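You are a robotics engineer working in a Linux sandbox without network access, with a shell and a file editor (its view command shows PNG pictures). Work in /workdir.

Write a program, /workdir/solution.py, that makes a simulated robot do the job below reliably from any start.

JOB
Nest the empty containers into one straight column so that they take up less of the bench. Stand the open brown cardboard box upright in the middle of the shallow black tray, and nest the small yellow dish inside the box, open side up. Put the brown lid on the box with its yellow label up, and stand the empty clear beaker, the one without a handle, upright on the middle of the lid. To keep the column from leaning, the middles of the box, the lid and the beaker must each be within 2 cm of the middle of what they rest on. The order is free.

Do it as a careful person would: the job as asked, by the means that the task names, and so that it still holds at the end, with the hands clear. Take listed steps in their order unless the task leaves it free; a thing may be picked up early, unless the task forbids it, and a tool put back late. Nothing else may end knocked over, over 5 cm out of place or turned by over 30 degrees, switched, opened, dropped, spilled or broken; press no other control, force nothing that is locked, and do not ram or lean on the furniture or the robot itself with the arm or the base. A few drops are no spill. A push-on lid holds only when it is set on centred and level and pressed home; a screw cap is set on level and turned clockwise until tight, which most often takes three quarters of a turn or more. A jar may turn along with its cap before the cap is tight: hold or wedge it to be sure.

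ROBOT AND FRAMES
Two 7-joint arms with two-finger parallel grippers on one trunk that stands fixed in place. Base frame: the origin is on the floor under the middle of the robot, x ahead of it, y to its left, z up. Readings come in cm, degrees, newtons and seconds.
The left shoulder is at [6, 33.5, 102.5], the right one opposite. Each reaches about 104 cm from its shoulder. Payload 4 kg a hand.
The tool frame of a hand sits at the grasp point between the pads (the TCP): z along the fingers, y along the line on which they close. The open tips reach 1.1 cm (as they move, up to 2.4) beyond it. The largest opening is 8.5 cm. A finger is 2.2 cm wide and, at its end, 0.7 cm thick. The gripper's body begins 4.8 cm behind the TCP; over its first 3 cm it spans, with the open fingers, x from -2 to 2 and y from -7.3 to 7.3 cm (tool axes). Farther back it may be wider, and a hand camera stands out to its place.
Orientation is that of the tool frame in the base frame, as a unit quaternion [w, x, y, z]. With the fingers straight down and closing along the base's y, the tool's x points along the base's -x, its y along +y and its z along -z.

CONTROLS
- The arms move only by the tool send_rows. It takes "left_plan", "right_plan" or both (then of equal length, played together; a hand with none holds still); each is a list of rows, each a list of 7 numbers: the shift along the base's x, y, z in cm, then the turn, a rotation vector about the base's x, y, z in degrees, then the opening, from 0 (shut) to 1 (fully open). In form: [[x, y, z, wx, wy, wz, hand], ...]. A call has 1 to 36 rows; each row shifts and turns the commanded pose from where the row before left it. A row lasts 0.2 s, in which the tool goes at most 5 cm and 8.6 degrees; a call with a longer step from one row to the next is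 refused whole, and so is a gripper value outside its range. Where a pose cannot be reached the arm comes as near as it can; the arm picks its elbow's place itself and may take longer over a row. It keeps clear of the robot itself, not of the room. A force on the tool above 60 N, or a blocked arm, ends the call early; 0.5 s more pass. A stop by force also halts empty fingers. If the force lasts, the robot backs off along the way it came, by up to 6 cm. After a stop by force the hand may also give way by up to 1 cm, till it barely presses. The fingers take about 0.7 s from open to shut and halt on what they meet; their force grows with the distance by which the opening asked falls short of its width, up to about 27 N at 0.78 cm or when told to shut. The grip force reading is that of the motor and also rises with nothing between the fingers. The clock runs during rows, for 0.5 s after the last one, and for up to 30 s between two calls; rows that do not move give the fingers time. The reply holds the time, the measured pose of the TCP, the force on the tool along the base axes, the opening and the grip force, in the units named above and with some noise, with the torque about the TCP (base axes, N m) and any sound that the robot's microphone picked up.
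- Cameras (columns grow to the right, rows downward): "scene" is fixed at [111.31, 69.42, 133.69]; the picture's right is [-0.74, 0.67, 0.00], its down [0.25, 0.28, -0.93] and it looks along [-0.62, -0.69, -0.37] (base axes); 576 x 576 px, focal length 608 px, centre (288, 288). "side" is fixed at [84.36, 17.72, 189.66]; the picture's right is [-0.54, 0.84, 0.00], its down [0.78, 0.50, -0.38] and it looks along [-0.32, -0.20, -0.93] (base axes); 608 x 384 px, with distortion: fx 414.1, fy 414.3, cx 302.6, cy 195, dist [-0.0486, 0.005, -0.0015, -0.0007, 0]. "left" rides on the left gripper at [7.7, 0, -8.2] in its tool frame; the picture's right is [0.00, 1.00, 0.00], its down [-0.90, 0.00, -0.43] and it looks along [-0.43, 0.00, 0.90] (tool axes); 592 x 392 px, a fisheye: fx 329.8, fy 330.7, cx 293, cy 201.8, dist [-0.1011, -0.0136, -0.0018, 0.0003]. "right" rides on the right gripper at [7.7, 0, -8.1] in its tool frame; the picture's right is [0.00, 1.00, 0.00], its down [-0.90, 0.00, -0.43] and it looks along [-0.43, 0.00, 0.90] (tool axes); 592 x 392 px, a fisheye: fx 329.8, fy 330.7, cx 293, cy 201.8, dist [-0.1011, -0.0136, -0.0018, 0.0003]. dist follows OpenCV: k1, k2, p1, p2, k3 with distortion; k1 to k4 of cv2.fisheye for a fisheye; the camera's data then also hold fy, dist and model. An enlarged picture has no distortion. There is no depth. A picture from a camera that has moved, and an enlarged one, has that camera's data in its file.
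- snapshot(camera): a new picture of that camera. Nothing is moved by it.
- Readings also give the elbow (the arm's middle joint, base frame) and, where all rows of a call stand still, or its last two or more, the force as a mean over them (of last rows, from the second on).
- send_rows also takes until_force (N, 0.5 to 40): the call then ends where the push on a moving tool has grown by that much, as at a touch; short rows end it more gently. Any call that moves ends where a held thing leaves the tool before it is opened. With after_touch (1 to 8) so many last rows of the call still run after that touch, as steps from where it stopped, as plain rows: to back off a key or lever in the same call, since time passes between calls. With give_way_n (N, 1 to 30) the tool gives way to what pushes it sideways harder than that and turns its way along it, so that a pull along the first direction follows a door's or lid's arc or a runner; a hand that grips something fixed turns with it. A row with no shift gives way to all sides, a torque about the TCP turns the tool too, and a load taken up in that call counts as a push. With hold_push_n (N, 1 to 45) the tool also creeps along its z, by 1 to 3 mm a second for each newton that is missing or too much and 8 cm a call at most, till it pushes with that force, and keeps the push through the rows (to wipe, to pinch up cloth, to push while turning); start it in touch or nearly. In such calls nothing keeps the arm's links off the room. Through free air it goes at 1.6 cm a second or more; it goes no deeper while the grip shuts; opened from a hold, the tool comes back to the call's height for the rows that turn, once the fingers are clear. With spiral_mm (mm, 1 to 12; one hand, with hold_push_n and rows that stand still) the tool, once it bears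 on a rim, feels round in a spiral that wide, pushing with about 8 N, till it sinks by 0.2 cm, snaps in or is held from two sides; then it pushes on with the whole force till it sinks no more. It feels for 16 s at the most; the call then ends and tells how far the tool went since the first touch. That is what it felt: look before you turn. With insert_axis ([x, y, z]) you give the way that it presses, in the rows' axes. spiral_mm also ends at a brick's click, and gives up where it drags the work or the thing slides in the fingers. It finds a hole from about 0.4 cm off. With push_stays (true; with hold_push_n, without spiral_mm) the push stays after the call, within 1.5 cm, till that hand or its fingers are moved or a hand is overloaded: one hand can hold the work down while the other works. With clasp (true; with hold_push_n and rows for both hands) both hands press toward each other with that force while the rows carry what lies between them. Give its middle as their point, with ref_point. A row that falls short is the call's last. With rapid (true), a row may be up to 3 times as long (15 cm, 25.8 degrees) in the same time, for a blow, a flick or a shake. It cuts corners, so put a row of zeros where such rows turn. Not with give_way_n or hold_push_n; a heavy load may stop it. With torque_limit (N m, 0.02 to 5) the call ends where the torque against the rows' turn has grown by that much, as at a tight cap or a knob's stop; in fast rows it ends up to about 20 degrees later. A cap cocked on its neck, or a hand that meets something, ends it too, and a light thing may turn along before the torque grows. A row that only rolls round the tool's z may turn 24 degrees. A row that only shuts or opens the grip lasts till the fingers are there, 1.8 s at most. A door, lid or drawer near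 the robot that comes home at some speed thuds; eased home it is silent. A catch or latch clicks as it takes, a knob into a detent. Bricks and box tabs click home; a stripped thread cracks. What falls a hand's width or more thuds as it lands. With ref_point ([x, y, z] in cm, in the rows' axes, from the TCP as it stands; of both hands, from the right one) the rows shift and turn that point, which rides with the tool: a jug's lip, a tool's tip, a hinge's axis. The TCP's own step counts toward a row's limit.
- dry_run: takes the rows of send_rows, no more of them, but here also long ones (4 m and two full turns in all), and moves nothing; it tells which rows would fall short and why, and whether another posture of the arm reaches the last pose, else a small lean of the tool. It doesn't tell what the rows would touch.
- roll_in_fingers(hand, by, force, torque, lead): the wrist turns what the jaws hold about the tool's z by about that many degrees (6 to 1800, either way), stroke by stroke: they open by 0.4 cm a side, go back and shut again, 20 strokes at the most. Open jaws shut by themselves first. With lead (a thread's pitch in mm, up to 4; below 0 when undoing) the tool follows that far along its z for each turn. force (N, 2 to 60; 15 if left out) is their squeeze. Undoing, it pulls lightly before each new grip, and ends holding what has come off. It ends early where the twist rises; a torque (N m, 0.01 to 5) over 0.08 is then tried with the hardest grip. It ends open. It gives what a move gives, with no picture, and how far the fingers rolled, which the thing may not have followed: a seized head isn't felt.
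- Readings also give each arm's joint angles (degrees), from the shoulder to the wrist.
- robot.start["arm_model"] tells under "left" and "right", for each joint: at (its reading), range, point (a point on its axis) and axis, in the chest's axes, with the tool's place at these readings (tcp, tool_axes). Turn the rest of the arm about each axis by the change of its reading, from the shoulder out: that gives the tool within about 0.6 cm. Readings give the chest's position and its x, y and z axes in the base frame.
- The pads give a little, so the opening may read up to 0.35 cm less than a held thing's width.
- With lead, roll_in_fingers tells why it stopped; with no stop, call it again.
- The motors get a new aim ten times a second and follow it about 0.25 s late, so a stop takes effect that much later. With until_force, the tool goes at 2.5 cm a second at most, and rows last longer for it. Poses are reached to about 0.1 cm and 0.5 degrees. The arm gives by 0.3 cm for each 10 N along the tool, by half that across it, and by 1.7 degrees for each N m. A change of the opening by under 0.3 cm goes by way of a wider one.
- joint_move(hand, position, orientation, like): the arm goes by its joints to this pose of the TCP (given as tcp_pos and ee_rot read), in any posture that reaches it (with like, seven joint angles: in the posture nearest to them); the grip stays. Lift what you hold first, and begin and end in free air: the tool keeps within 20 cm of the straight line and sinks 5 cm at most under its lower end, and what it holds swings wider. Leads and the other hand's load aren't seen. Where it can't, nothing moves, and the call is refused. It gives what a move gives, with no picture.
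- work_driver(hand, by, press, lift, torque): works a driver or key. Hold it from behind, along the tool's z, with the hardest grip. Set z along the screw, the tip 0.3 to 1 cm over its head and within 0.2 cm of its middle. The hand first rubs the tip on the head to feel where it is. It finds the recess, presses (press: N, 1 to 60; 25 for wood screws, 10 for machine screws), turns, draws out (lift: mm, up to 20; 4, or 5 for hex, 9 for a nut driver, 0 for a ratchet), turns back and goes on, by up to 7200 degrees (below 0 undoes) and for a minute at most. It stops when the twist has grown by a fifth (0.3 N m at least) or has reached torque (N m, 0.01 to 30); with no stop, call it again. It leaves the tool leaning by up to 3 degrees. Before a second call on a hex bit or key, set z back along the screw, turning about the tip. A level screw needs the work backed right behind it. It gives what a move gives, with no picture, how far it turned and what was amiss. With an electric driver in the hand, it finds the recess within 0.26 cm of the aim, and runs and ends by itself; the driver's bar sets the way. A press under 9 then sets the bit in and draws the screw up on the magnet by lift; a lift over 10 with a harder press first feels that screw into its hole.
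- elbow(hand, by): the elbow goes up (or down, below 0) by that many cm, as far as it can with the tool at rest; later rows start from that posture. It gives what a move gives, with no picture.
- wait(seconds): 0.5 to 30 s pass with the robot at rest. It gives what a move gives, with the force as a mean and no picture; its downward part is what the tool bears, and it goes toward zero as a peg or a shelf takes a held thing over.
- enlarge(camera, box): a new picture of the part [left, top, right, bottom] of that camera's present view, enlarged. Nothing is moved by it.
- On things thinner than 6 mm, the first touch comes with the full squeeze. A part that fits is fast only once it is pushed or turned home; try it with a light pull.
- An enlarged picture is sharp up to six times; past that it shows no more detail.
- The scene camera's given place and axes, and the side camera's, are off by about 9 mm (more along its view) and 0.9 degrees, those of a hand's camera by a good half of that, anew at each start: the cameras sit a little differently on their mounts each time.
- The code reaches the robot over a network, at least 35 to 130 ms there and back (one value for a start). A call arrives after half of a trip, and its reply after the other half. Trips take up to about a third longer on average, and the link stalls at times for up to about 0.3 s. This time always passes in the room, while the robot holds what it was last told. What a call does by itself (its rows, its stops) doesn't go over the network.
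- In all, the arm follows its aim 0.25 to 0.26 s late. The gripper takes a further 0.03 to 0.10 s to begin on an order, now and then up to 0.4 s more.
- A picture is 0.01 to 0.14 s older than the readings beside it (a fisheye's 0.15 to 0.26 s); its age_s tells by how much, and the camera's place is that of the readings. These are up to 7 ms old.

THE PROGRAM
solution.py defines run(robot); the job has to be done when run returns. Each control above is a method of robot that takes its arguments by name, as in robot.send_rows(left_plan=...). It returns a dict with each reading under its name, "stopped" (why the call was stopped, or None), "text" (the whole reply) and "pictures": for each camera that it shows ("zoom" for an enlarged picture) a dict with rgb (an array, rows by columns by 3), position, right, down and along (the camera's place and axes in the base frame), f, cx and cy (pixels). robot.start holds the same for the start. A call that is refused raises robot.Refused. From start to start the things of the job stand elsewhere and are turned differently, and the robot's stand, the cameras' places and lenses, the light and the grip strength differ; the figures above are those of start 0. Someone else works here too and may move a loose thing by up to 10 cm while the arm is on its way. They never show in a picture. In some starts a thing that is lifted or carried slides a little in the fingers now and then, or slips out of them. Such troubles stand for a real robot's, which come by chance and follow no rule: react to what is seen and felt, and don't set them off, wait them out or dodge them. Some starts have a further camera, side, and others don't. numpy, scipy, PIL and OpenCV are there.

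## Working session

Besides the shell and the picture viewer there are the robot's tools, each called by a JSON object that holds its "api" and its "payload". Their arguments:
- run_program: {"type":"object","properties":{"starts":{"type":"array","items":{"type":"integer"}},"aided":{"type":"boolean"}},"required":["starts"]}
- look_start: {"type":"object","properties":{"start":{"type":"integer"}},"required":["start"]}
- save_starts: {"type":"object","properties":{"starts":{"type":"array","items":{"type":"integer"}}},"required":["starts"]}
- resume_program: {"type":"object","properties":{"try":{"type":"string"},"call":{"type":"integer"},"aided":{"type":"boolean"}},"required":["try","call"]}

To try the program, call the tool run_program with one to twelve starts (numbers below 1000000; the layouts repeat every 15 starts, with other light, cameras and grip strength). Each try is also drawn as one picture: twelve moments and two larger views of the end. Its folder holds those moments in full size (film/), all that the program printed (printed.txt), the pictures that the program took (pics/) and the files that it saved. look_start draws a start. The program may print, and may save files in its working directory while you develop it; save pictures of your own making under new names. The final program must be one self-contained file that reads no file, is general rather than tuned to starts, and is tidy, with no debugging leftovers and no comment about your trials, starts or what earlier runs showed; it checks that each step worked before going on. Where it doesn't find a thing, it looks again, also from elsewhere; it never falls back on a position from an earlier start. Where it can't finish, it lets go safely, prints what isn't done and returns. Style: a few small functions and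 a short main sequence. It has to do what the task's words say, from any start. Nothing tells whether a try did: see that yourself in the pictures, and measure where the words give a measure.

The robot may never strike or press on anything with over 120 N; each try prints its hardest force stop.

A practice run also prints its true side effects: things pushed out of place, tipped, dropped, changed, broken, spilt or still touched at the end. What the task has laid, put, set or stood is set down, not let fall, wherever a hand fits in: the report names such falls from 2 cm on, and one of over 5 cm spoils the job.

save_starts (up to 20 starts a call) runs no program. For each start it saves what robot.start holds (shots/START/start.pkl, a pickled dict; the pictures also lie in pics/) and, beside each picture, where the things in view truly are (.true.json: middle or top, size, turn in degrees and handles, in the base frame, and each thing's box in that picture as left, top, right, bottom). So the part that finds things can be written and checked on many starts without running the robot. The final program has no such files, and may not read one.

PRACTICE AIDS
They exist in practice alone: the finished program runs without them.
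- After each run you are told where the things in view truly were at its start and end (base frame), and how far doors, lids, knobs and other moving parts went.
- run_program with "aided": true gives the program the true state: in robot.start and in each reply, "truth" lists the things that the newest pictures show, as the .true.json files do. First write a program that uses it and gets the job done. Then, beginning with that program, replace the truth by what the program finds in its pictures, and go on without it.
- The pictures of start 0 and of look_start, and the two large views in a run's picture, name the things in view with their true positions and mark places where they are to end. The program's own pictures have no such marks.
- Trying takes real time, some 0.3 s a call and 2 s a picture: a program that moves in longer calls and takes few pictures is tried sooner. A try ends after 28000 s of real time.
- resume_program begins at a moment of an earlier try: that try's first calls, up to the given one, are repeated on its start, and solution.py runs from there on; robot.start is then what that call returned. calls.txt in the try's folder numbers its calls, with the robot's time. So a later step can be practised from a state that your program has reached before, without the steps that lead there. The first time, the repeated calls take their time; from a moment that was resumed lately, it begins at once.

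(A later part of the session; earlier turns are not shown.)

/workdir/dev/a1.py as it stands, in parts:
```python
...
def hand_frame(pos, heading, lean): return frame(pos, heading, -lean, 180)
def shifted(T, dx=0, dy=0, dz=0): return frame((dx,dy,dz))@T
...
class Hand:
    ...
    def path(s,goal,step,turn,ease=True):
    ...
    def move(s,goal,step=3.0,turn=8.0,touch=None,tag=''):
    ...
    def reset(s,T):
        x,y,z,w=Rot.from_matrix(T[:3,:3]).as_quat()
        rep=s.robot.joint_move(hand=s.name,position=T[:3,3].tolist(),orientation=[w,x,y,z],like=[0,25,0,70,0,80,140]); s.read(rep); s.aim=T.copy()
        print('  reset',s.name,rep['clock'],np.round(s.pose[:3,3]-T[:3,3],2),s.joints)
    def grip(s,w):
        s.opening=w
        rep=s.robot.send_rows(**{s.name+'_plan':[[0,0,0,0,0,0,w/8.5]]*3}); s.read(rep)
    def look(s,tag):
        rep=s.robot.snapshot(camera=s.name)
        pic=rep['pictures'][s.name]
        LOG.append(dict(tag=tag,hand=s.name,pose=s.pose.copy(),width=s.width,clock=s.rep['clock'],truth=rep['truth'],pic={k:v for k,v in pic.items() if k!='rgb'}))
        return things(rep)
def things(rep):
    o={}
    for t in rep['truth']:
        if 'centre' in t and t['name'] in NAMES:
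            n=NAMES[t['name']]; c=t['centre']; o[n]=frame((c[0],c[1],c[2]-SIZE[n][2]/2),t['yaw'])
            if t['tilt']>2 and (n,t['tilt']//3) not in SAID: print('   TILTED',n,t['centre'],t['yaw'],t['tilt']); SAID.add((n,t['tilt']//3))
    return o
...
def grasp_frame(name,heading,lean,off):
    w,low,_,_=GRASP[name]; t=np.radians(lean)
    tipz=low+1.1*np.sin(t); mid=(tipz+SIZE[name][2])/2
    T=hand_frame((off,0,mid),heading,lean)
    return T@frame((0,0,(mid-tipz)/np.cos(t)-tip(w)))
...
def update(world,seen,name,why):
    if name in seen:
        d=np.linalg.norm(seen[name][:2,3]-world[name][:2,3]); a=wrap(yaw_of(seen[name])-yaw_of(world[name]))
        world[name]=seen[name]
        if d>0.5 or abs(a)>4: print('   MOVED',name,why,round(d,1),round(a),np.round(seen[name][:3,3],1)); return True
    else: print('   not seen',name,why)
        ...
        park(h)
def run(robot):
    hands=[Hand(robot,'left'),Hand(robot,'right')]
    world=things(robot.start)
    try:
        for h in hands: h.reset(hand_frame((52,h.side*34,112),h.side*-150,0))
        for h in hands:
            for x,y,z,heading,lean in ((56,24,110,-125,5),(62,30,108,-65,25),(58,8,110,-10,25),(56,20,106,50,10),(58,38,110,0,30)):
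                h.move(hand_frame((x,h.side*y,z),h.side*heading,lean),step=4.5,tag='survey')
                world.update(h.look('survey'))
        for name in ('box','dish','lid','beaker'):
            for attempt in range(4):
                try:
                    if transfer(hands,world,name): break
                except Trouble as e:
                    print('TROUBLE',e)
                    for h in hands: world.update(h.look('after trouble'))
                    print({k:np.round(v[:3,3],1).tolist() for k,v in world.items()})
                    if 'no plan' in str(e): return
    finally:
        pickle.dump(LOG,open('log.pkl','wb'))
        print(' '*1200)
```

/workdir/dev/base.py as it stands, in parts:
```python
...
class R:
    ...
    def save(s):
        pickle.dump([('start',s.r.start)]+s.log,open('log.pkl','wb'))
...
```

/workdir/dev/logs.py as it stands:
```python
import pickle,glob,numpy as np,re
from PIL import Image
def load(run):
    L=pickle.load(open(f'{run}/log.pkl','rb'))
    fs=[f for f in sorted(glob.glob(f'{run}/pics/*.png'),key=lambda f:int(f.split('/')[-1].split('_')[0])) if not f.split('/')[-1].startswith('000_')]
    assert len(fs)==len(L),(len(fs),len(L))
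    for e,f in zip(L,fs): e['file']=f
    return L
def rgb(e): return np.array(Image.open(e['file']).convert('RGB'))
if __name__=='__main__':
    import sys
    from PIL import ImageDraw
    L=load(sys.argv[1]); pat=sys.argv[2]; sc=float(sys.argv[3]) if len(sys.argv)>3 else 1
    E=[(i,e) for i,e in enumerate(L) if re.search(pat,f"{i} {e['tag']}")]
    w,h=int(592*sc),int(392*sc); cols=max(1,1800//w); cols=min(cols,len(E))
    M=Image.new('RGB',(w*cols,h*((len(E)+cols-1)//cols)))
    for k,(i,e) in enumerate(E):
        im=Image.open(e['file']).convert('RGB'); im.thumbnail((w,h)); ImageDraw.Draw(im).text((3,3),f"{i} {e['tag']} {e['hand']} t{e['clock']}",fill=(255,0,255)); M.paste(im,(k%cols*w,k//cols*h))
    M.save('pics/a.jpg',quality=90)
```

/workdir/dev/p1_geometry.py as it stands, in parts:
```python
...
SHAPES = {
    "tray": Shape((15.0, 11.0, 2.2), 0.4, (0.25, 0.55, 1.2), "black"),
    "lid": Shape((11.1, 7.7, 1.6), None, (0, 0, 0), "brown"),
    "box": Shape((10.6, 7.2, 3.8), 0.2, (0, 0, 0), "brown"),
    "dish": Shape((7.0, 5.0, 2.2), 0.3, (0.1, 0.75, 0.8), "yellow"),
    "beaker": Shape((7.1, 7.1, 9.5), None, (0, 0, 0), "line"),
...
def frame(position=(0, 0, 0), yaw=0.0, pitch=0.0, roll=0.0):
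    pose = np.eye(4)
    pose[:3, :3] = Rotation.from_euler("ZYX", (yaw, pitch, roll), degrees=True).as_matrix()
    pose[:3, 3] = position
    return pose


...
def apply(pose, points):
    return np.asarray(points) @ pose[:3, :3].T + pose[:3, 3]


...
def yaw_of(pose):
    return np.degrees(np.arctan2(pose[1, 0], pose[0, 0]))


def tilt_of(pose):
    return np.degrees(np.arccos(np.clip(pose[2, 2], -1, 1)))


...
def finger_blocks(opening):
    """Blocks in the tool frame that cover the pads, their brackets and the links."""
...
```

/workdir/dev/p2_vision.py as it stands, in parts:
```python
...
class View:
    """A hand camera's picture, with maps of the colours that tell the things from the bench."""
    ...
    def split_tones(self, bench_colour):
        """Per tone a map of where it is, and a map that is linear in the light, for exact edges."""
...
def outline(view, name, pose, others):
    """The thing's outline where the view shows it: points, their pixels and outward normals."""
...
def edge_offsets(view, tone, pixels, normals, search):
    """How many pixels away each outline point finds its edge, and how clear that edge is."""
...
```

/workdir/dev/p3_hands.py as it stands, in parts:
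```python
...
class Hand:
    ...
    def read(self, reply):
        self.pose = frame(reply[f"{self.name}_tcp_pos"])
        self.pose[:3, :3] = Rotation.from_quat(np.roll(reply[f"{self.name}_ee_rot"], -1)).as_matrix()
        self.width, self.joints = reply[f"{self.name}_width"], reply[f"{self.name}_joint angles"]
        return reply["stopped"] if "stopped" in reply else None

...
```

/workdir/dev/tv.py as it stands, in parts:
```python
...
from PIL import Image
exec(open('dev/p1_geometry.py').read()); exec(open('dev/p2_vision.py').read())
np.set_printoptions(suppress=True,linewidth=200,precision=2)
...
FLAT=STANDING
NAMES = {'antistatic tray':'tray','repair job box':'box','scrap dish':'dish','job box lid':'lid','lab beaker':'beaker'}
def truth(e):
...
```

```bash
cd /workdir; head -75 runs/008_start0/printed.txt | cut -c1-170; echo ......; head -60 runs/008_start5/printed.txt | cut -c1-170
```

```text
t20    off aim #2 [0.05 0.29 0.09] 0.3 [53.3, 21.2, 35.8, 78.6, -8.4, 59.6, -9.4]
t38 calibrated left 7 [0.02 0.11 1.26] 85.98 [0.18 0.31] 9 s
t76 calibrated right 7 [ 0.65  0.2  -0.65] 86.03 [0.14 0.28] 6 s
t76   find #13 tray [-0.12 -0.01  0.03  0.    0.    0.  ] agr 0.98 
t76   find #13 lid [-0.08 -0.06  0.03  0.04  0.    0.  ] agr 1.00 
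t76   find #13 box [-0.06 -0.04  0.03 -0.02  0.    0.  ] agr 1.00 
t76   find #13 dish [-0.05 -0.03  0.03 -0.08  0.    0.  ] agr 0.98 
t76   find #13 beaker [ 0.05 -0.09  0.08 -1.    0.    0.  ] agr 0.86 
t76 free spots 94
t93    off aim #14 [ 0.06 -0.28 -0.08] 0.3 [21.4, 9.5, 25.9, 114.4, -19.5, 34.3, 30.1]
t96   find #15 box [-0.06 -0.08  0.03 -0.03  0.    0.  ] agr 1.00 
t96 PICK box right [ 54.46 -22.48  89.9   -0.03  20.     0.  ]
t99   confirm #16 box [-0.05 -0.07  0.03  0.    0.    0.  ] agr 1.00 57 shift 0.01
t104   confirm #17 box [-0.11 -0.08  0.03  0.06  0.    0.  ] agr 1.00 38 shift 0.05
t106    off aim #18 [-0.01 -0.12  0.24] 0.1 [33.1, 24.2, 24.2, 111.4, -12.3, 27.1, -2.5]
t106   confirm #18 box [-0.    0.14  0.03 -0.14  0.    0.  ] agr 0.71 24 shift 0.11
t108   lifted w 6.79
t108 PUT box [66.53 -0.15 90.54  0.12 20.04  0.12]
t108   travel box direct cost [36.  0.]
t113   hold #19 box was [-0.09  0.12  0.07 -0.14  0.    0.  ] now [-0.04 -0.01 -0.34 -0.27  0.99  0.  ] agr 1.00 w 6.79
t113   confirm #19 tray [-0.23 -0.05  0.03 -0.29  0.    0.  ] agr 0.98 43 shift 0.11
t119    stop: stopped in row 19 (right hand): the force on the tool changed by as much as was asked; the commanded pose now lies on the row's li
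t119   release box off goal [-0.01 -0.14 -0.3 ] w 6.79
t125    off aim #20 [0.11 0.18 0.03] 0.3 [45.6, 33.0, 16.2, 78.0, -8.9, 45.4, -0.7]
t128   find #21 tray [-0.12 -0.04  0.03 -0.09  0.    0.  ] agr 0.99 
t128   find #21 box [ 0.08 -0.02  0.03 -0.23  0.    0.  ] agr 0.69 
t136    off aim #22 [ 0.14  0.17 -0.08] 0.1 [25.3, 8.7, 33.9, 119.7, -24.3, 31.1, 36.0]
t139    off aim #23 [ 0.07  0.14 -0.2 ] 0.1 [50.8, 8.2, 32.8, 120.4, -1.7, 27.9, -7.6]
t139   find #23 dish [-0.05 -0.04  0.03 -0.2   0.    0.  ] agr 0.96 
t139 PICK dish left [ 50.61  22.55  89.85 -33.2   20.     0.  ]
t143   confirm #24 dish [-0.09 -0.04  0.03  0.01  0.    0.  ] agr 1.00 38 shift 0.04
t147    off aim #25 [0.11 0.19 0.  ] 0.4 [14.9, 20.3, 10.5, 117.2, -28.8, 27.6, 51.5]
t147   confirm #25 dish [-0.1  -0.05  0.03 -0.19  0.    0.  ] agr 1.00 37 shift 0.02
t150    off aim #26 [ 0.11  0.19 -0.01] 0.4 [14.9, 20.3, 10.5, 117.2, -28.9, 27.6, 51.5]
t150   confirm #26 dish [-0.13 -0.05  0.03 -0.21  0.    0.  ] agr 1.00 23 shift 0.12
t151   lifted w 0.27
t151 PUT dish [ 64.44   0.51  90.44 -90.22  20.31   0.04]
t151   travel dish direct cost [52.  0.]
t157   hold #27 dish was [-0.15  0.12 -0.01 -0.35  0.06  0.  ] now [-0.14  0.12 -0.05 -0.26  0.17  0.  ] agr 1.00 w 0.27
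t157   confirm #27 tray [-0.13  0.05  0.03  0.7   0.    0.  ] agr 0.87 46 shift 0.09
t164    stop: stopped in row 27 (left hand): the force on the tool changed by as much as was asked; the commanded pose now lies on the row's lin
t164   release dish off goal [ 0.01  0.13 -0.07] w 0.27
t174    off aim #29 [0.26 0.01 0.2 ] 0.2 [30.5, 34.9, 17.8, 76.8, -20.4, 46.3, 22.1]
t174   find #29 tray [-0.13 -0.02  0.03  0.07  0.    0.  ] agr 0.97 
t174   find #29 box [0.07 0.02 0.03 0.73 0.   0.  ] agr 0.73 
t174   find #29 dish [-0.05  0.04  0.21 -0.18  7.16  0.  ] agr 0.84 
t174 PICK dish left [ 64.43   0.23  90.72 -90.07  12.85  -0.46]
t183   confirm #30 dish [-0.11  0.23  0.23 -0.23  7.16  0.  ] agr 0.89 38 shift 0.20
t187   confirm #31 dish [-0.17  0.22  0.23  0.54  7.16  0.  ] agr 0.92 37 shift 0.06
t190   confirm #32 dish [-0.25  0.23  0.24  0.69  7.16  0.  ] agr 0.91 23 shift 0.08
t191   lifted w 0.28
t191 PUT dish [ 64.52   0.55  90.56 -90.29  20.3    0.18]
t191   travel dish direct cost [23.9  0. ]
t194   hold #33 dish was [-0.18  0.22  0.19  0.65  0.04  7.  ] now [-0.12  0.02  0.03  0.79  0.66  7.  ] agr 1.00 w 0.28
t194   confirm #33 tray [-0.14  0.01  0.03  0.07  0.    0.  ] agr 0.89 46 shift 0.03
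t200    stop: stopped in row 25 (left hand): the force on the tool changed by as much as was asked; the commanded pose now lies on the row's lin
t200   release dish off goal [-0.01  0.09  0.36] w 0.28
t208    off aim #34 [ 0.12 -0.02 -0.01] 0.6 [47.2, 34.7, 20.8, 77.1, -14.7, 45.8, 4.6]
t211   find #35 tray [-0.13 -0.05  0.03  0.11  0.    0.  ] agr 0.98 
t211   find #35 box [ 0.02 -0.01  0.03  0.8   0.    0.  ] agr 0.74 
t211   find #35 dish [-0.08  0.    0.27  0.24  7.38  0.  ] agr 0.86 
t211 PICK dish left [ 64.38   0.21  90.76 -90.73  12.62  -0.14]
t219    off aim #36 [ 0.17 -0.12  0.06] 0.2 [24.2, 52.3, -0.2, 45.5, -11.7, 77.5, 68.5]
t219   confirm #36 dish [-0.15  0.22  0.3   0.21  7.38  0.  ] agr 0.92 38 shift 0.23
t223   confirm #37 dish [-0.17  0.18  0.29  0.64  7.38  0.  ] agr 0.76 37 shift 0.05
t226   confirm #38 dish [-0.26  0.18  0.29  0.67  7.38  0.  ] agr 0.87 23 shift 0.09
t228   lifted w 0.28
t228 PUT dish [ 64.52   0.56  90.53 -89.6   19.89  -0.12]
t228   travel dish direct cost [22.2  0. ]
t230   hold #39 dish was [-0.27  0.2   0.3   0.64  0.31  7.  ] now [-0.19  0.02  0.05  1.05  0.93  7.  ] agr 1.00 w 0.28
t230   confirm #39 tray [-0.14 -0.01  0.03  0.03  0.    0.  ] agr 0.85 47 shift 0.05
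t237    stop: stopped in row 26 (left hand): the force on the tool changed by as much as was asked; the commanded pose now lies on the row's lin
t237   release dish off goal [ 0.14 -0.06  0.3 ] w 0.28
t248   find #41 tray [-0.14 -0.02  0.03  0.07  0.    0.  ] agr 0.98 
t248   find #41 box [-0.03 -0.06  0.03  0.98  0.    0.  ] agr 0.71 
......
t35 calibrated left 7 [0.5  0.02 0.2 ] 85.95 [0.2  0.32] 6 s
t71 calibrated right 7 [-0.02 -0.24 -0.7 ] 86.07 [0.19 0.32] 4 s
t71   find #13 tray [ 0.05  0.01  0.07 -0.01  0.    0.  ] agr 0.97 
t71   find #13 lid [ 0.03 -0.01  0.07  0.03  0.    0.  ] agr 1.00 
t71   find #13 box [ 0.   -0.01  0.07 -0.01  0.    0.  ] agr 1.00 
t71   find #13 dish [ 0.07 -0.05  0.07  0.29  0.    0.  ] agr 0.97 
t71   find #13 beaker [0.03 0.18 0.12 0.   0.   0.  ] agr 0.86 
t71 free spots 71
t85   find #15 tray [ 0.01 -0.01  0.07 -0.11  0.    0.  ] agr 0.97 
t85   find #15 box [ 0.04 -0.02  0.07 -0.07  0.    0.  ] agr 1.00 
t85 PICK box right [ 66.86 -15.32  89.93  -0.07  20.     0.  ]
t88   confirm #16 box [ 0.03 -0.02  0.07  0.09  0.    0.  ] agr 1.00 60 shift 0.01
t93   confirm #17 box [ 0.01 -0.03  0.07  0.06  0.    0.  ] agr 1.00 39 shift 0.03
t96   confirm #18 box [-0.01  0.35  0.07 -0.11  0.    0.  ] agr 0.73 26 shift 0.29
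t97   lifted w 6.48
t97 PUT box [66.67 -0.32 90.52 -0.16 20.15  0.26]
t97   travel box direct cost [29.2  0. ]
t101   hold #19 box was [0.02 0.32 0.07 0.   0.02 0.  ] now [ 0.13  0.03 -0.98 -0.4   0.61  0.  ] agr 1.00 w 6.48
t101   confirm #19 tray [-0.16 -0.01  0.07  0.05  0.    0.  ] agr 0.95 43 shift 0.17
t107   release box off goal [ 0.05 -0.04 -0.96] w 6.48
t116   find #21 tray [ 0.01 -0.01  0.07 -0.07  0.    0.  ] agr 0.98 
t116   find #21 box NOT FOUND
t123   find #23 tray [-0.   -0.02  0.07 -0.1   0.    0.  ] agr 0.97 
t123   find #23 box NOT FOUND
t130   find #25 tray [-0.01 -0.    0.07 -0.02  0.    0.  ] agr 0.96 
t130   find #25 box NOT FOUND
t169    off aim #32 [0.11 0.07 0.17] 0.0 [30.7, 10.1, 46.8, 95.5, -18.8, 49.4, 22.5]
t193    off aim #36 [ 0.13 -0.06  0.16] 0.3 [53.3, 34.8, 63.3, 71.9, -23.8, 83.7, -45.5]
t202    off aim #38 [0.13 0.08 0.18] 0.4 [86.8, 4.6, 76.8, 122.0, 15.5, 13.3, -25.6]
t205   find #39 box [ -0.06 -35.    -1.04   1.14  25.56   0.  ] agr 0.90 MOVED 34.1
t214    off aim #41 [0.13 0.2  0.1 ] 0.2 [42.3, 28.5, 51.4, 96.7, -33.3, 42.7, 20.3]
t214   find #41 lid [ 0.02 -0.02  0.11 -0.02  0.    0.  ] agr 1.00 
t214   find #41 box [  0.2  -35.09  -1.88  -0.06   0.     0.  ] agr 0.85 MOVED 0.9
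t220   find #43 box [  0.22 -35.02  -1.97  -0.02   0.     0.  ] agr 0.87 
t220   find #43 lid [ 0.01 -0.01  0.13 -0.06  0.    0.  ] agr 1.00 
t220 PICK lid right [ 66.71 -35.01  88.08  -0.06  20.    -0.  ]
t223   confirm #44 lid [ 0.04 -0.02  0.13  0.05  0.    0.  ] agr 1.00 104 shift 0.03
t227   confirm #45 lid [ 0.03 -0.02  0.13 -0.04  0.    0.  ] agr 1.00 76 shift 0.01
t229   confirm #46 lid [ 0.04  0.04  0.13 -0.18  0.    0.  ] agr 1.00 71 shift 0.05
t231   lifted w 7.72
t231 PUT lid [ 66.8  -51.99  88.02  -0.18  19.81   0.06]
t231 aside lid
t231   travel lid direct cost [41.4  0. ]
t235   hold #47 lid was [ 0.07 -0.03  0.12 -0.06  0.02  0.  ] now [ 0.06 -0.05  0.11 -0.22  0.03  0.  ] agr 1.00 w 7.72
t238    stop: stopped in row 9 (right hand): the force on the tool changed by as much as was asked; the commanded pose now lies on the row's lin
t238   release lid off goal [0.22 0.04 0.04] w 7.72
t247   find #49 box [  0.13 -52.13  -1.61  -0.47  18.43   0.  ] agr 0.97 MOVED 16.5
t253   find #51 lid [ 0.04 -0.04  0.13 -0.2   0.    0.  ] agr 1.00 
t253   find #51 box [  0.37 -51.96  -1.89  -0.21   0.     0.  ] agr 0.89 
t256    off aim #52 [-0.14 -0.04 -0.07] 0.5 [2.2, 32.2, 45.0, 92.2, -42.9, 46.0, 42.9]
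t258    off aim #53 [-0.11 -0.06 -0.11] 0.5 [22.0, 33.3, 49.6, 92.8, -38.1, 43.4, 24.2]
t258   find #53 box [  0.37 -51.95  -1.98  -0.27   0.     0.  ] agr 0.90 
t258   find #53 lid [ 0.   -0.04  0.12 -0.25  0.    0.  ] agr 1.00 
t258 PICK lid right [ 66.9  -51.94  88.08  -0.25  20.    -0.  ]
t262   confirm #54 lid [ 0.03 -0.05  0.12 -0.21  0.    0.  ] agr 1.00 104 shift 0.03
t266   confirm #55 lid [ 0.01 -0.05  0.12 -0.17  0.    0.  ] agr 1.00 76 shift 0.03
t268   confirm #56 lid [0.01 0.01 0.12 0.02 0.   0.  ] agr 1.00 71 shift 0.04
t270   lifted w 7.71
t270 PUT lid [ 57.72 -54.99  87.96  -0.06  20.04   0.24]
t270 aside lid
```

```bash
cd /workdir; cat > dev/lv.py <<'EOF'
import sys; sys.path.insert(0,'dev')
import logs,pickle,re,time
from PIL import Image, ImageDraw
for f in ('p1_geometry','p2_vision'): exec(open(f'dev/{f}.py').read())
np.set_printoptions(suppress=True,linewidth=200,precision=2)
NAMES = {'antistatic tray':'tray','repair job box':'box','scrap dish':'dish','job box lid':'lid','lab beaker':'beaker'}
def truth(e):
    return {NAMES[t['name']]:frame((t['centre'][0],t['centre'][1],t['centre'][2]-SHAPES[NAMES[t['name']]].size[2]/2),t['yaw']) for t in e['truth'] if 'centre' in t and t['name'] in NAMES}
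def load(run):
    L=logs.load(run)
    for h in ('left','right'):
        E=[e for e in L if e['hand']==h]; last=E[-1]
        for e in E: e['mount'],e['colour']=last['mount'],last['colour']
    return L
def mk(e):
    v=View(dict(e['pic'],rgb=logs.rgb(e)),e['mount'],[apply(e['pose'],b) for b in finger_blocks(e['width'])]); v.e=e; v.split_tones(e['colour']); return v
def err(P,T): return np.r_[P[:3,3]-T[:3,3],(yaw_of(P)-yaw_of(T)+90)%180-90,tilt_of(P)]
def draw(v,things,others=None,scale=1):
    im=logs.rgb(v.e).copy(); im[v.free<0.5]=im[v.free<0.5]//2+40
    im=cv2.resize(im,None,fx=scale,fy=scale,interpolation=cv2.INTER_CUBIC)
    for n,P in things.items():
        _,px,nm=outline(v,n,P,things if others is None else others)
        if len(px)==0: continue
        o,c=edge_offsets(v,SHAPES[n].tone,px,nm,4)
        for p,ok in zip(px,(c>0.35)&(abs(o)<2.5)): cv2.circle(im,tuple(np.round((p+0.5)*scale-0.5).astype(int)),1,(0,255,0) if ok else (255,0,255),-1)
    return im
def sheet(ims,cols=3,out='pics/a.jpg'):
    while len(ims)%cols: ims.append(np.zeros_like(ims[0]))
    Image.fromarray(np.vstack([np.hstack(ims[i:i+cols]) for i in range(0,len(ims),cols)])).save(out,quality=88)
if __name__=='__main__':
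    # lv.py truth|est RUN idx... [RUN idx...]
    ims=[]
    for a in sys.argv[2:]:
        if not a.isdigit(): L=load(a); continue
        e=L[int(a)]; v=mk(e)
        im=logs.rgb(e).copy() if sys.argv[1]=='raw' else draw(v,truth(e) if sys.argv[1]=='truth' else L[min(int(a)+1,len(L)-1)]['things'])
        cv2.putText(im,f"{a} {e['tag']} t{e['clock']:.0f}",(3,14),0,0.5,(255,255,255)); ims.append(im)
    sheet(ims,min(3,len(ims)))
EOF
python3 dev/lv.py truth runs/008_start5 17 18 19 20 21 runs/008_start0 18 20 28 29; grep -n -i "crush\|broke\|crack\|sound" runs/008_start5/* 2>/dev/null | head; ls runs/008_start5; sed -n 62,80p runs/008_start5/calls.txt | cut -c1-200
```

```text
runs/008_start5/solution.py:993:                if 'sound' in l: note('   ', l[:120])
calls.txt
film
film.png
log.pkl
pics
printed.txt
solution.py
62 97.2 s send_rows
63 100.0 s send_rows
64 101.0 s wait
65 101.1 s snapshot
66 102.3 s send_rows
67 107.1 s send_rows
68 108.5 s send_rows
69 109.6 s send_rows
70 111.8 s send_rows
71 112.8 s wait
72 112.9 s snapshot
73 114.9 s send_rows
74 115.9 s wait
75 116.0 s snapshot
76 118.9 s send_rows
77 120.0 s wait
78 120.0 s snapshot
79 121.9 s send_rows
80 122.9 s wait
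```

View /workdir/pics/a.jpg

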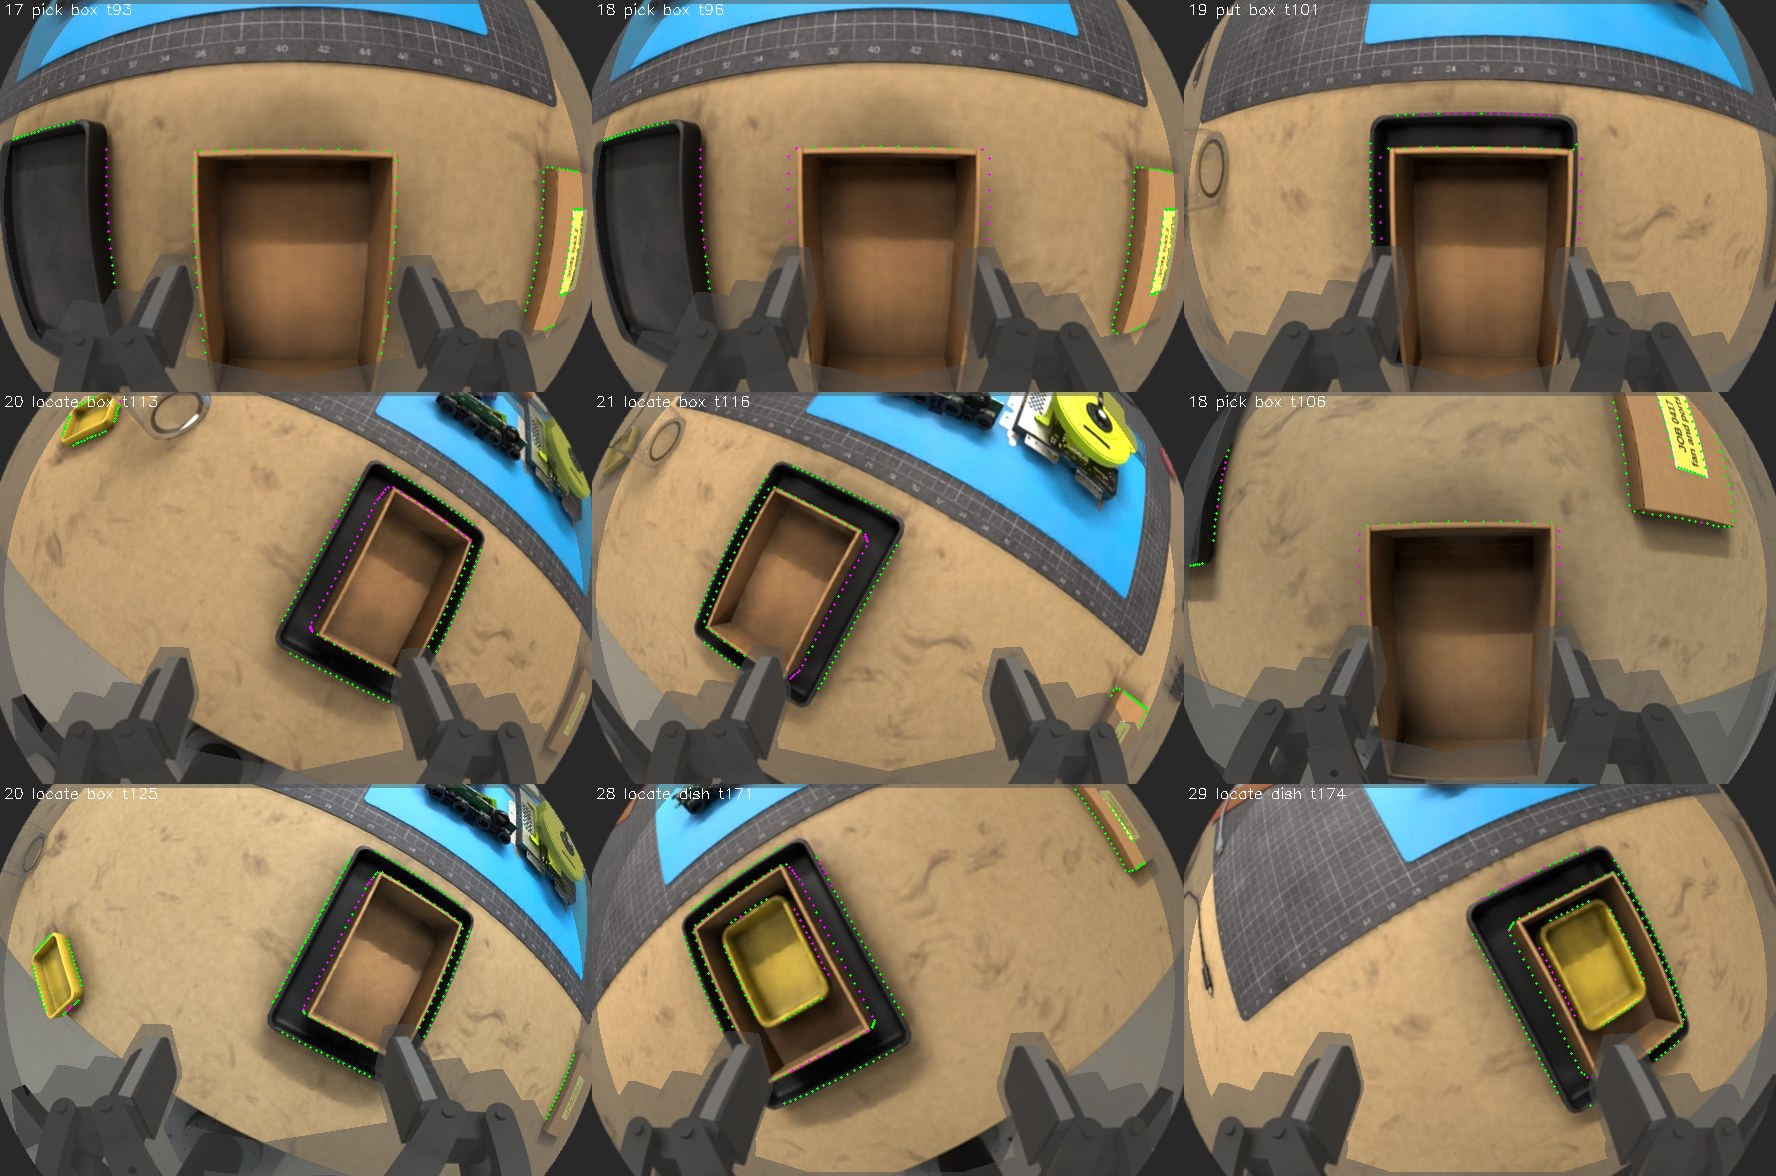

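```bash
cd /workdir; python3 - <<'EOF'
s=open('dev/a1.py').read()
s=s[:s.index('def run(robot)')]+'''
def run(robot):
    h=Hand(robot,'right'); world=things(robot.start); h.reset(hand_frame((52,-34,112),150,0))
    h.move(hand_frame((58,-25,110),0,25),step=4.5); world.update(h.look('s'))
    G=grasp_frame('box',0,20,0)
    for _ in range(3):
        h.move(shifted(world['box']@G,dz=4)); robot.wait(seconds=4)
        if not update(world,h.look('near'),'box','near'): break
    h.move(world['box']@G,step=0.4,touch=4)
    out=[]
    for w in (7.05,8.0,6.9,8.0,6.75,8.0,6.6,8.0,6.4,8.0,7.05,8.0,6.9):
        h.grip(w); a=(h.width,h.rep['right_gripper_force']); h.read(robot.wait(seconds=3))
        if w<8: out.append(f"{w}: {a} -> {h.width} {h.rep['right_gripper_force']}"+str([l for l in h.rep['text'].split('\\n') if 'sound' in l] or ''))
    h.grip(8.5); h.move(shifted(h.aim,dz=8))
    print(' '*1300); print(h.rep['text'][-300:]); print('\\n'.join(out))
'''
open('solution.py','w').write(s)
EOF
```

```text
(no output)
```

{"api": "run_program", "payload": {"starts": [0,5,1,6], "aided": true}}

```text
start 0: the program ran to its end; ended at 90 s after 35 calls; force stops 0; side effects: none; picture: runs/009_start0/film.png
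truly, at the start (base frame, cm): repair job box middle [54.8, -22.4, 87.9], turned 0.0 degrees; antistatic tray top [67.0, 0.0, 86.3], turned 0.0 degrees; scrap dish middle [53.1, 25.0, 87.1], turned 57.0 degrees; repair job box top [54.8, -22.4, 86.2], turned 0.0 degrees; job box lid middle [67.0, -35.0, 86.8], turned 0.0 degrees; lab beaker middle [61.8, 42.1, 90.7], turned -17.0 degrees; antistatic tray middle [67.0, 0.0, 87.1], turned 0.0 degrees; job label middle [67.0, -35.0, 87.6], turned 0.0 degrees
truly, at the end (base frame, cm): repair job box middle [54.9, -22.3, 87.9], turned 0.0 degrees; antistatic tray top [67.0, 0.0, 86.3], turned 0.0 degrees; scrap dish middle [53.1, 25.0, 87.1], turned 57.0 degrees; repair job box top [54.9, -22.3, 86.2], turned 0.0 degrees; job box lid middle [67.0, -35.0, 86.8], turned 0.0 degrees; lab beaker middle [61.8, 42.1, 90.7], turned -17.0 degrees; job label middle [67.0, -35.0, 87.6], turned 0.0 degrees; antistatic tray middle [67.0, 0.0, 87.1], turned 0.0 degrees; card loader board middle [89.0, -16.3, 88.2], turned -88.0 degrees; fine screwdriver middle [77.1, -47.6, 86.5], turned 92.0 degrees; fine screwdriver middle [78.8, -48.0, 86.5], turned 90.0 degrees; disc hub middle [92.0, -15.3, 91.9], turned to -0.0 degrees (shut 0.0, open 360.0); four-port controller board middle [87.6, -2.4, 88.2], turned -90.0 degrees; fine screwdriver middle [80.5, -48.4, 86.5], turned 88.0 degrees; perforated steel shield middle [92.3, -14.0, 87.1], turned -90.0 degrees; printed drive tray middle [93.0, -15.5, 89.7], turned -90.0 degrees
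truly, parts that move: disc hub turns from 0 (shut) to 360 (open) degrees: -0 at the start, -0 to -0 on the way, -0 at the end
  reset right 3.9 [ 0.01  0.   -0.04] [-6.7, 20.6, -8.2, 67.8, 2.7, 91.7, 149.4]
                                                                                                                                                                                                                                                                                                                                                                                                                                                                                                                                                                                                                                                                                                                                                                                                                                                                                                                                                                                                                                                                                                                                                                                                                                                                                                                                                    
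h: 8.48
right_gripper_force: 0.1
right_joint angles: [27.0, 16.8, 14.7, 104.0, 0.9, 40.0, -14.2]
right_elbow: [17.36, -27.83, 142.72]
right joints allow a turn about the tool's z of: [220.0, -240.0]
chest position: [0.01, -0.01, 102.48]
chest axes: [[1.0, 0.0, 0.0], [0.0, 1.0, 0.0], [0.0, 0.0, 1.0]]
7.05: (7.07, 0.1) -> 7.07 0.1
6.9: (7.0, 1.6) -> 7.0 1.4
6.75: (6.98, 3.8) -> 6.98 3.7
6.6: (6.91, 7.4) -> 6.91 7.3
6.4: (6.88, 12.4) -> 6.88 12.9
7.05: (7.02, 0.0) -> 7.02 0.0
6.9: (7.0, 1.7) -> 7.0 1.4

start 5: the program ran to its end; ended at 89 s after 35 calls; force stops 0; side effects: none; picture: runs/009_start5/film.png
truly, at the start (base frame, cm): repair job box middle [67.1, -15.3, 87.9], turned 0.0 degrees; antistatic tray top [67.0, 0.0, 86.3], turned 0.0 degrees; scrap dish middle [69.0, 33.1, 87.1], turned 121.0 degrees; repair job box top [67.1, -15.3, 86.2], turned 0.0 degrees; job box lid middle [67.0, -35.0, 86.8], turned 0.0 degrees; lab beaker middle [72.5, 22.9, 90.7], turned 102.0 degrees; antistatic tray middle [67.0, 0.0, 87.1], turned 0.0 degrees; job label middle [67.0, -35.0, 87.6], turned 0.0 degrees
truly, at the end (base frame, cm): repair job box middle [67.2, -15.3, 87.9], turned 0.0 degrees; antistatic tray top [67.0, 0.0, 86.3], turned 0.0 degrees; scrap dish middle [69.0, 33.1, 87.1], turned 121.0 degrees; repair job box top [67.2, -15.3, 86.2], turned 0.0 degrees; job box lid middle [67.0, -35.0, 86.8], turned 0.0 degrees; lab beaker middle [72.5, 22.9, 90.7], turned 102.0 degrees; antistatic tray middle [67.0, 0.0, 87.1], turned 0.0 degrees; job label middle [67.0, -35.0, 87.6], turned 0.0 degrees; card adapter middle [89.2, -15.4, 90.9], turned -88.0 degrees; card loader board middle [89.0, -16.3, 88.2], turned -88.0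 degrees; four-port controller board middle [87.6, -2.4, 88.2], turned -90.0 degrees; disc hub middle [92.0, -15.3, 91.9], turned to -0.0 degrees (shut 0.0, open 360.0); perforated steel shield middle [92.3, -14.0, 87.1], turned -90.0 degrees; printed drive tray middle [93.0, -15.5, 89.7], turned -90.0 degrees; reset lever middle [87.0, 2.9, 89.4], turned to -0.0 degrees (shut 0.0, open 22.0); silicone soldering mat middle [91.4, -9.7, 86.4], turned -89.0 degrees
truly, parts that move: disc hub turns from 0 (shut) to 360 (open) degrees: -0 at the start, -0 to -0 on the way, -0 at the end; lens sled slides from 0 (shut) to 11 (open) mm: 0 at the start, 0 to 0 on the way, 0 at the end; fan push switch slides from 0 (shut) to 3 (open) mm: -0 at the start, -0 to -0 on the way, -0 at the end; reset lever turns from 0 (shut) to 22 (open) degrees: -0 at the start, -0 to -0 on the way, -0 at the end
  reset right 3.4 [-0.02 -0.01 -0.07] [-6.6, 20.6, -8.2, 67.9, 2.8, 91.7, 148.9]
                                                                                                                                                                                                                                                                                                                                                                                                                                                                                                                                                                                                                                                                                                                                                                                                                                                                                                                                                                                                                                                                                                                                                                                                                                                                                                                                                    
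dth: 8.53
right_gripper_force: 0.1
right_joint angles: [27.3, 33.9, 13.9, 76.0, -2.4, 51.4, -16.0]
right_elbow: [27.27, -22.74, 137.12]
right joints allow a turn about the tool's z of: [190.0, -220.0]
chest position: [0.0, -0.01, 102.5]
chest axes: [[1.0, 0.0, 0.0], [0.0, 1.0, 0.0], [0.0, 0.0, 1.0]]
7.05: (7.16, 1.5) -> 7.16 1.4
6.9: (7.12, 6.9) -> 7.12 7.3
6.75: (7.1, 12.3) -> 7.1 11.9
6.6: (7.03, 15.6) -> 7.03 16.0
6.4: (6.87, 16.7) -> 6.87 16.7
7.05: (7.08, 0.0) -> 7.08 0.2
6.9: (7.01, 2.0) -> 7.01 3.0

start 1: the program ran to its end; ended at 96 s after 38 calls; force stops 0; side effects: none; picture: runs/009_start1/film.png
truly, at the start (base frame, cm): repair job box middle [53.5, -12.6, 87.9], turned 0.0 degrees; antistatic tray top [62.0, 0.0, 86.3], turned 0.0 degrees; scrap dish middle [60.9, 32.5, 87.1], turned 3.0 degrees; repair job box top [53.5, -12.6, 86.2], turned 0.0 degrees; job box lid middle [62.0, -35.0, 86.8], turned 0.0 degrees; lab beaker middle [62.8, 42.2, 90.7], turned 24.0 degrees; job label middle [62.0, -35.0, 87.6], turned 0.0 degrees; antistatic tray middle [62.0, 0.0, 87.1], turned 0.0 degrees; supply lead plug middle [78.8, 30.0, 86.3], turned -90.0 degrees
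truly, at the end (base frame, cm): repair job box middle [53.2, -17.9, 87.9], turned 0.0 degrees; antistatic tray top [62.0, 0.0, 86.3], turned 0.0 degrees; scrap dish middle [60.9, 32.5, 87.1], turned 3.0 degrees; repair job box top [53.2, -17.9, 86.2], turned 0.0 degrees; job box lid middle [62.0, -35.0, 86.8], turned 0.0 degrees; lab beaker middle [62.8, 42.2, 90.7], turned 24.0 degrees; job label middle [62.0, -35.0, 87.6], turned 0.0 degrees; antistatic tray middle [62.0, 0.0, 87.1], turned 0.0 degrees; card adapter middle [84.2, -15.4, 90.9], turned -88.0 degrees; card loader board middle [84.0, -16.3, 88.2], turned -88.0 degrees; four-port controller board middle [82.6, -2.4, 88.2], turned -90.0 degrees; disc hub middle [87.0, -15.3, 91.9], turned to -0.0 degrees (shut 0.0, open 360.0); perforated steel shield middle [87.3, -14.0, 87.1], turned -90.0 degrees; reset lever middle [82.0, 2.8, 89.4], turned to -0.0 degrees (shut 0.0, open 22.0); printed drive tray middle [88.0, -15.5, 89.7], turned -90.0 degrees; silicone soldering mat middle [86.4, -9.7, 86.4], turned -89.0 degrees
truly, parts that move: disc hub turns from 0 (shut) to 360 (open) degrees: -0 at the start, -0 to -0 on the way, -0 at the end; lens sled slides from 0 (shut) to 11 (open) mm: 0 at the start, 0 to 0 on the way, 0 at the end; fan push switch slides from 0 (shut) to 3 (open) mm: -0 at the start, -0 to -0 on the way, -0 at the end; reset lever turns from 0 (shut) to 22 (open) degrees: -0 at the start, -0 to -0 on the way, -0 at the end
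  reset right 3.0 [-0.03 -0.04  0.01] [-6.5, 20.8, -8.0, 67.4, 2.8, 92.2, 149.2]
   MOVED box near 5.3 0 [ 53.1 -17.9  86. ]
                                                                                                                                                                                                                                                                                                                                                                                                                                                                                                                                                                                                                                                                                                                                                                                                                                                                                                                                                                                                                                                                                                                                                                                                                                                                                                                                                    
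idth: 8.53
right_gripper_force: 0.1
right_joint angles: [32.8, 16.6, 13.3, 103.7, 4.7, 41.4, -23.8]
right_elbow: [16.54, -26.9, 142.79]
right joints allow a turn about the tool's z of: [210.0, -250.0]
chest position: [0.0, 0.01, 102.49]
chest axes: [[1.0, 0.0, 0.0], [0.0, 1.0, 0.0], [0.0, 0.0, 1.0]]
7.05: (7.03, 0.0) -> 7.03 0.0
6.9: (6.99, 1.4) -> 6.99 1.8
6.75: (6.96, 6.8) -> 6.96 6.9
6.6: (6.93, 10.2) -> 6.93 10.4
6.4: (6.88, 19.4) -> 6.88 19.8
7.05: (7.07, 0.1) -> 7.07 0.0
6.9: (7.0, 3.2) -> 7.0 3.0

start 6: the program ran to its end; ended at 94 s after 35 calls; force stops 0; side effects: none; picture: runs/009_start6/film.png
truly, at the start (base frame, cm): repair job box middle [67.1, -19.2, 87.9], turned 0.0 degrees; antistatic tray top [72.0, -5.0, 86.3], turned 0.0 degrees; scrap dish middle [68.7, 22.6, 87.1], turned -95.0 degrees; repair job box top [67.1, -19.2, 86.2], turned 0.0 degrees; job box lid middle [72.0, -40.0, 86.8], turned 0.0 degrees; lab beaker middle [79.7, 38.6, 90.7], turned -114.0 degrees
truly, at the end (base frame, cm): repair job box middle [67.2, -19.3, 87.9], turned 0.0 degrees; antistatic tray top [72.0, -5.0, 86.3], turned 0.0 degrees; scrap dish middle [68.7, 22.6, 87.1], turned -95.0 degrees; repair job box top [67.2, -19.3, 86.2], turned 0.0 degrees; job box lid middle [72.0, -40.0, 86.8], turned 0.0 degrees; lab beaker middle [79.7, 38.6, 90.7], turned -114.0 degrees; antistatic tray middle [72.0, -5.0, 87.1], turned 0.0 degrees; job label middle [72.0, -40.0, 87.6], turned 0.0 degrees; card adapter middle [94.2, -20.4, 90.9], turned -88.0 degrees; card loader board middle [94.0, -21.3, 88.2], turned -88.0 degrees; four-port controller board middle [92.6, -7.4, 88.2], turned -90.0 degrees; disc hub middle [97.0, -20.3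, 91.9], turned to -0.0 degrees (shut 0.0, open 360.0); reset lever middle [92.0, -2.2, 89.4], turned to -0.0 degrees (shut 0.0, open 22.0); perforated steel shield middle [97.3, -19.0, 87.1], turned -90.0 degrees; printed drive tray middle [98.0, -20.5, 89.7], turned -90.0 degrees; silicone soldering mat middle [96.4, -14.7, 86.4], turned -89.0 degrees
truly, parts that move: disc hub turns from 0 (shut) to 360 (open) degrees: -0 at the start, -0 to -0 on the way, -0 at the end; lens sled slides from 0 (shut) to 11 (open) mm: 0 at the start, 0 to 0 on the way, 0 at the end; fan push switch slides from 0 (shut) to 3 (open) mm: -0 at the start, -0 to -0 on the way, -0 at the end; reset lever turns from 0 (shut) to 22 (open) degrees: -0 at the start, -0 to -0 on the way, -0 at the end
  reset right 7.0 [ 0.02 -0.04 -0.01] [-5.9, 20.8, -7.1, 67.4, 2.4, 92.1, 149.5]
                                                                                                                                                                                                                                                                                                                                                                                                                                                                                                                                                                                                                                                                                                                                                                                                                                                                                                                                                                                                                                                                                                                                                                                                                                                                                                                                                    
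h: 8.51
right_gripper_force: 0.1
right_joint angles: [23.4, 32.7, 13.8, 78.2, -3.8, 50.4, -11.1]
right_elbow: [27.06, -24.51, 137.93]
right joints allow a turn about the tool's z of: [200.0, -220.0]
chest position: [-0.01, -0.0, 102.48]
chest axes: [[1.0, 0.0, 0.0], [0.0, 1.0, 0.0], [0.0, 0.0, 1.0]]
7.05: (7.16, 1.8) -> 7.16 0.9
6.9: (7.11, 5.7) -> 7.11 5.7
6.75: (7.09, 9.9) -> 7.09 9.9
6.6: (7.02, 14.6) -> 7.02 15.6
6.4: (6.94, 16.3) -> 6.94 16.3
7.05: (7.13, 1.1) -> 7.13 0.3
6.9: (7.09, 3.3) -> 7.09 3.6
```

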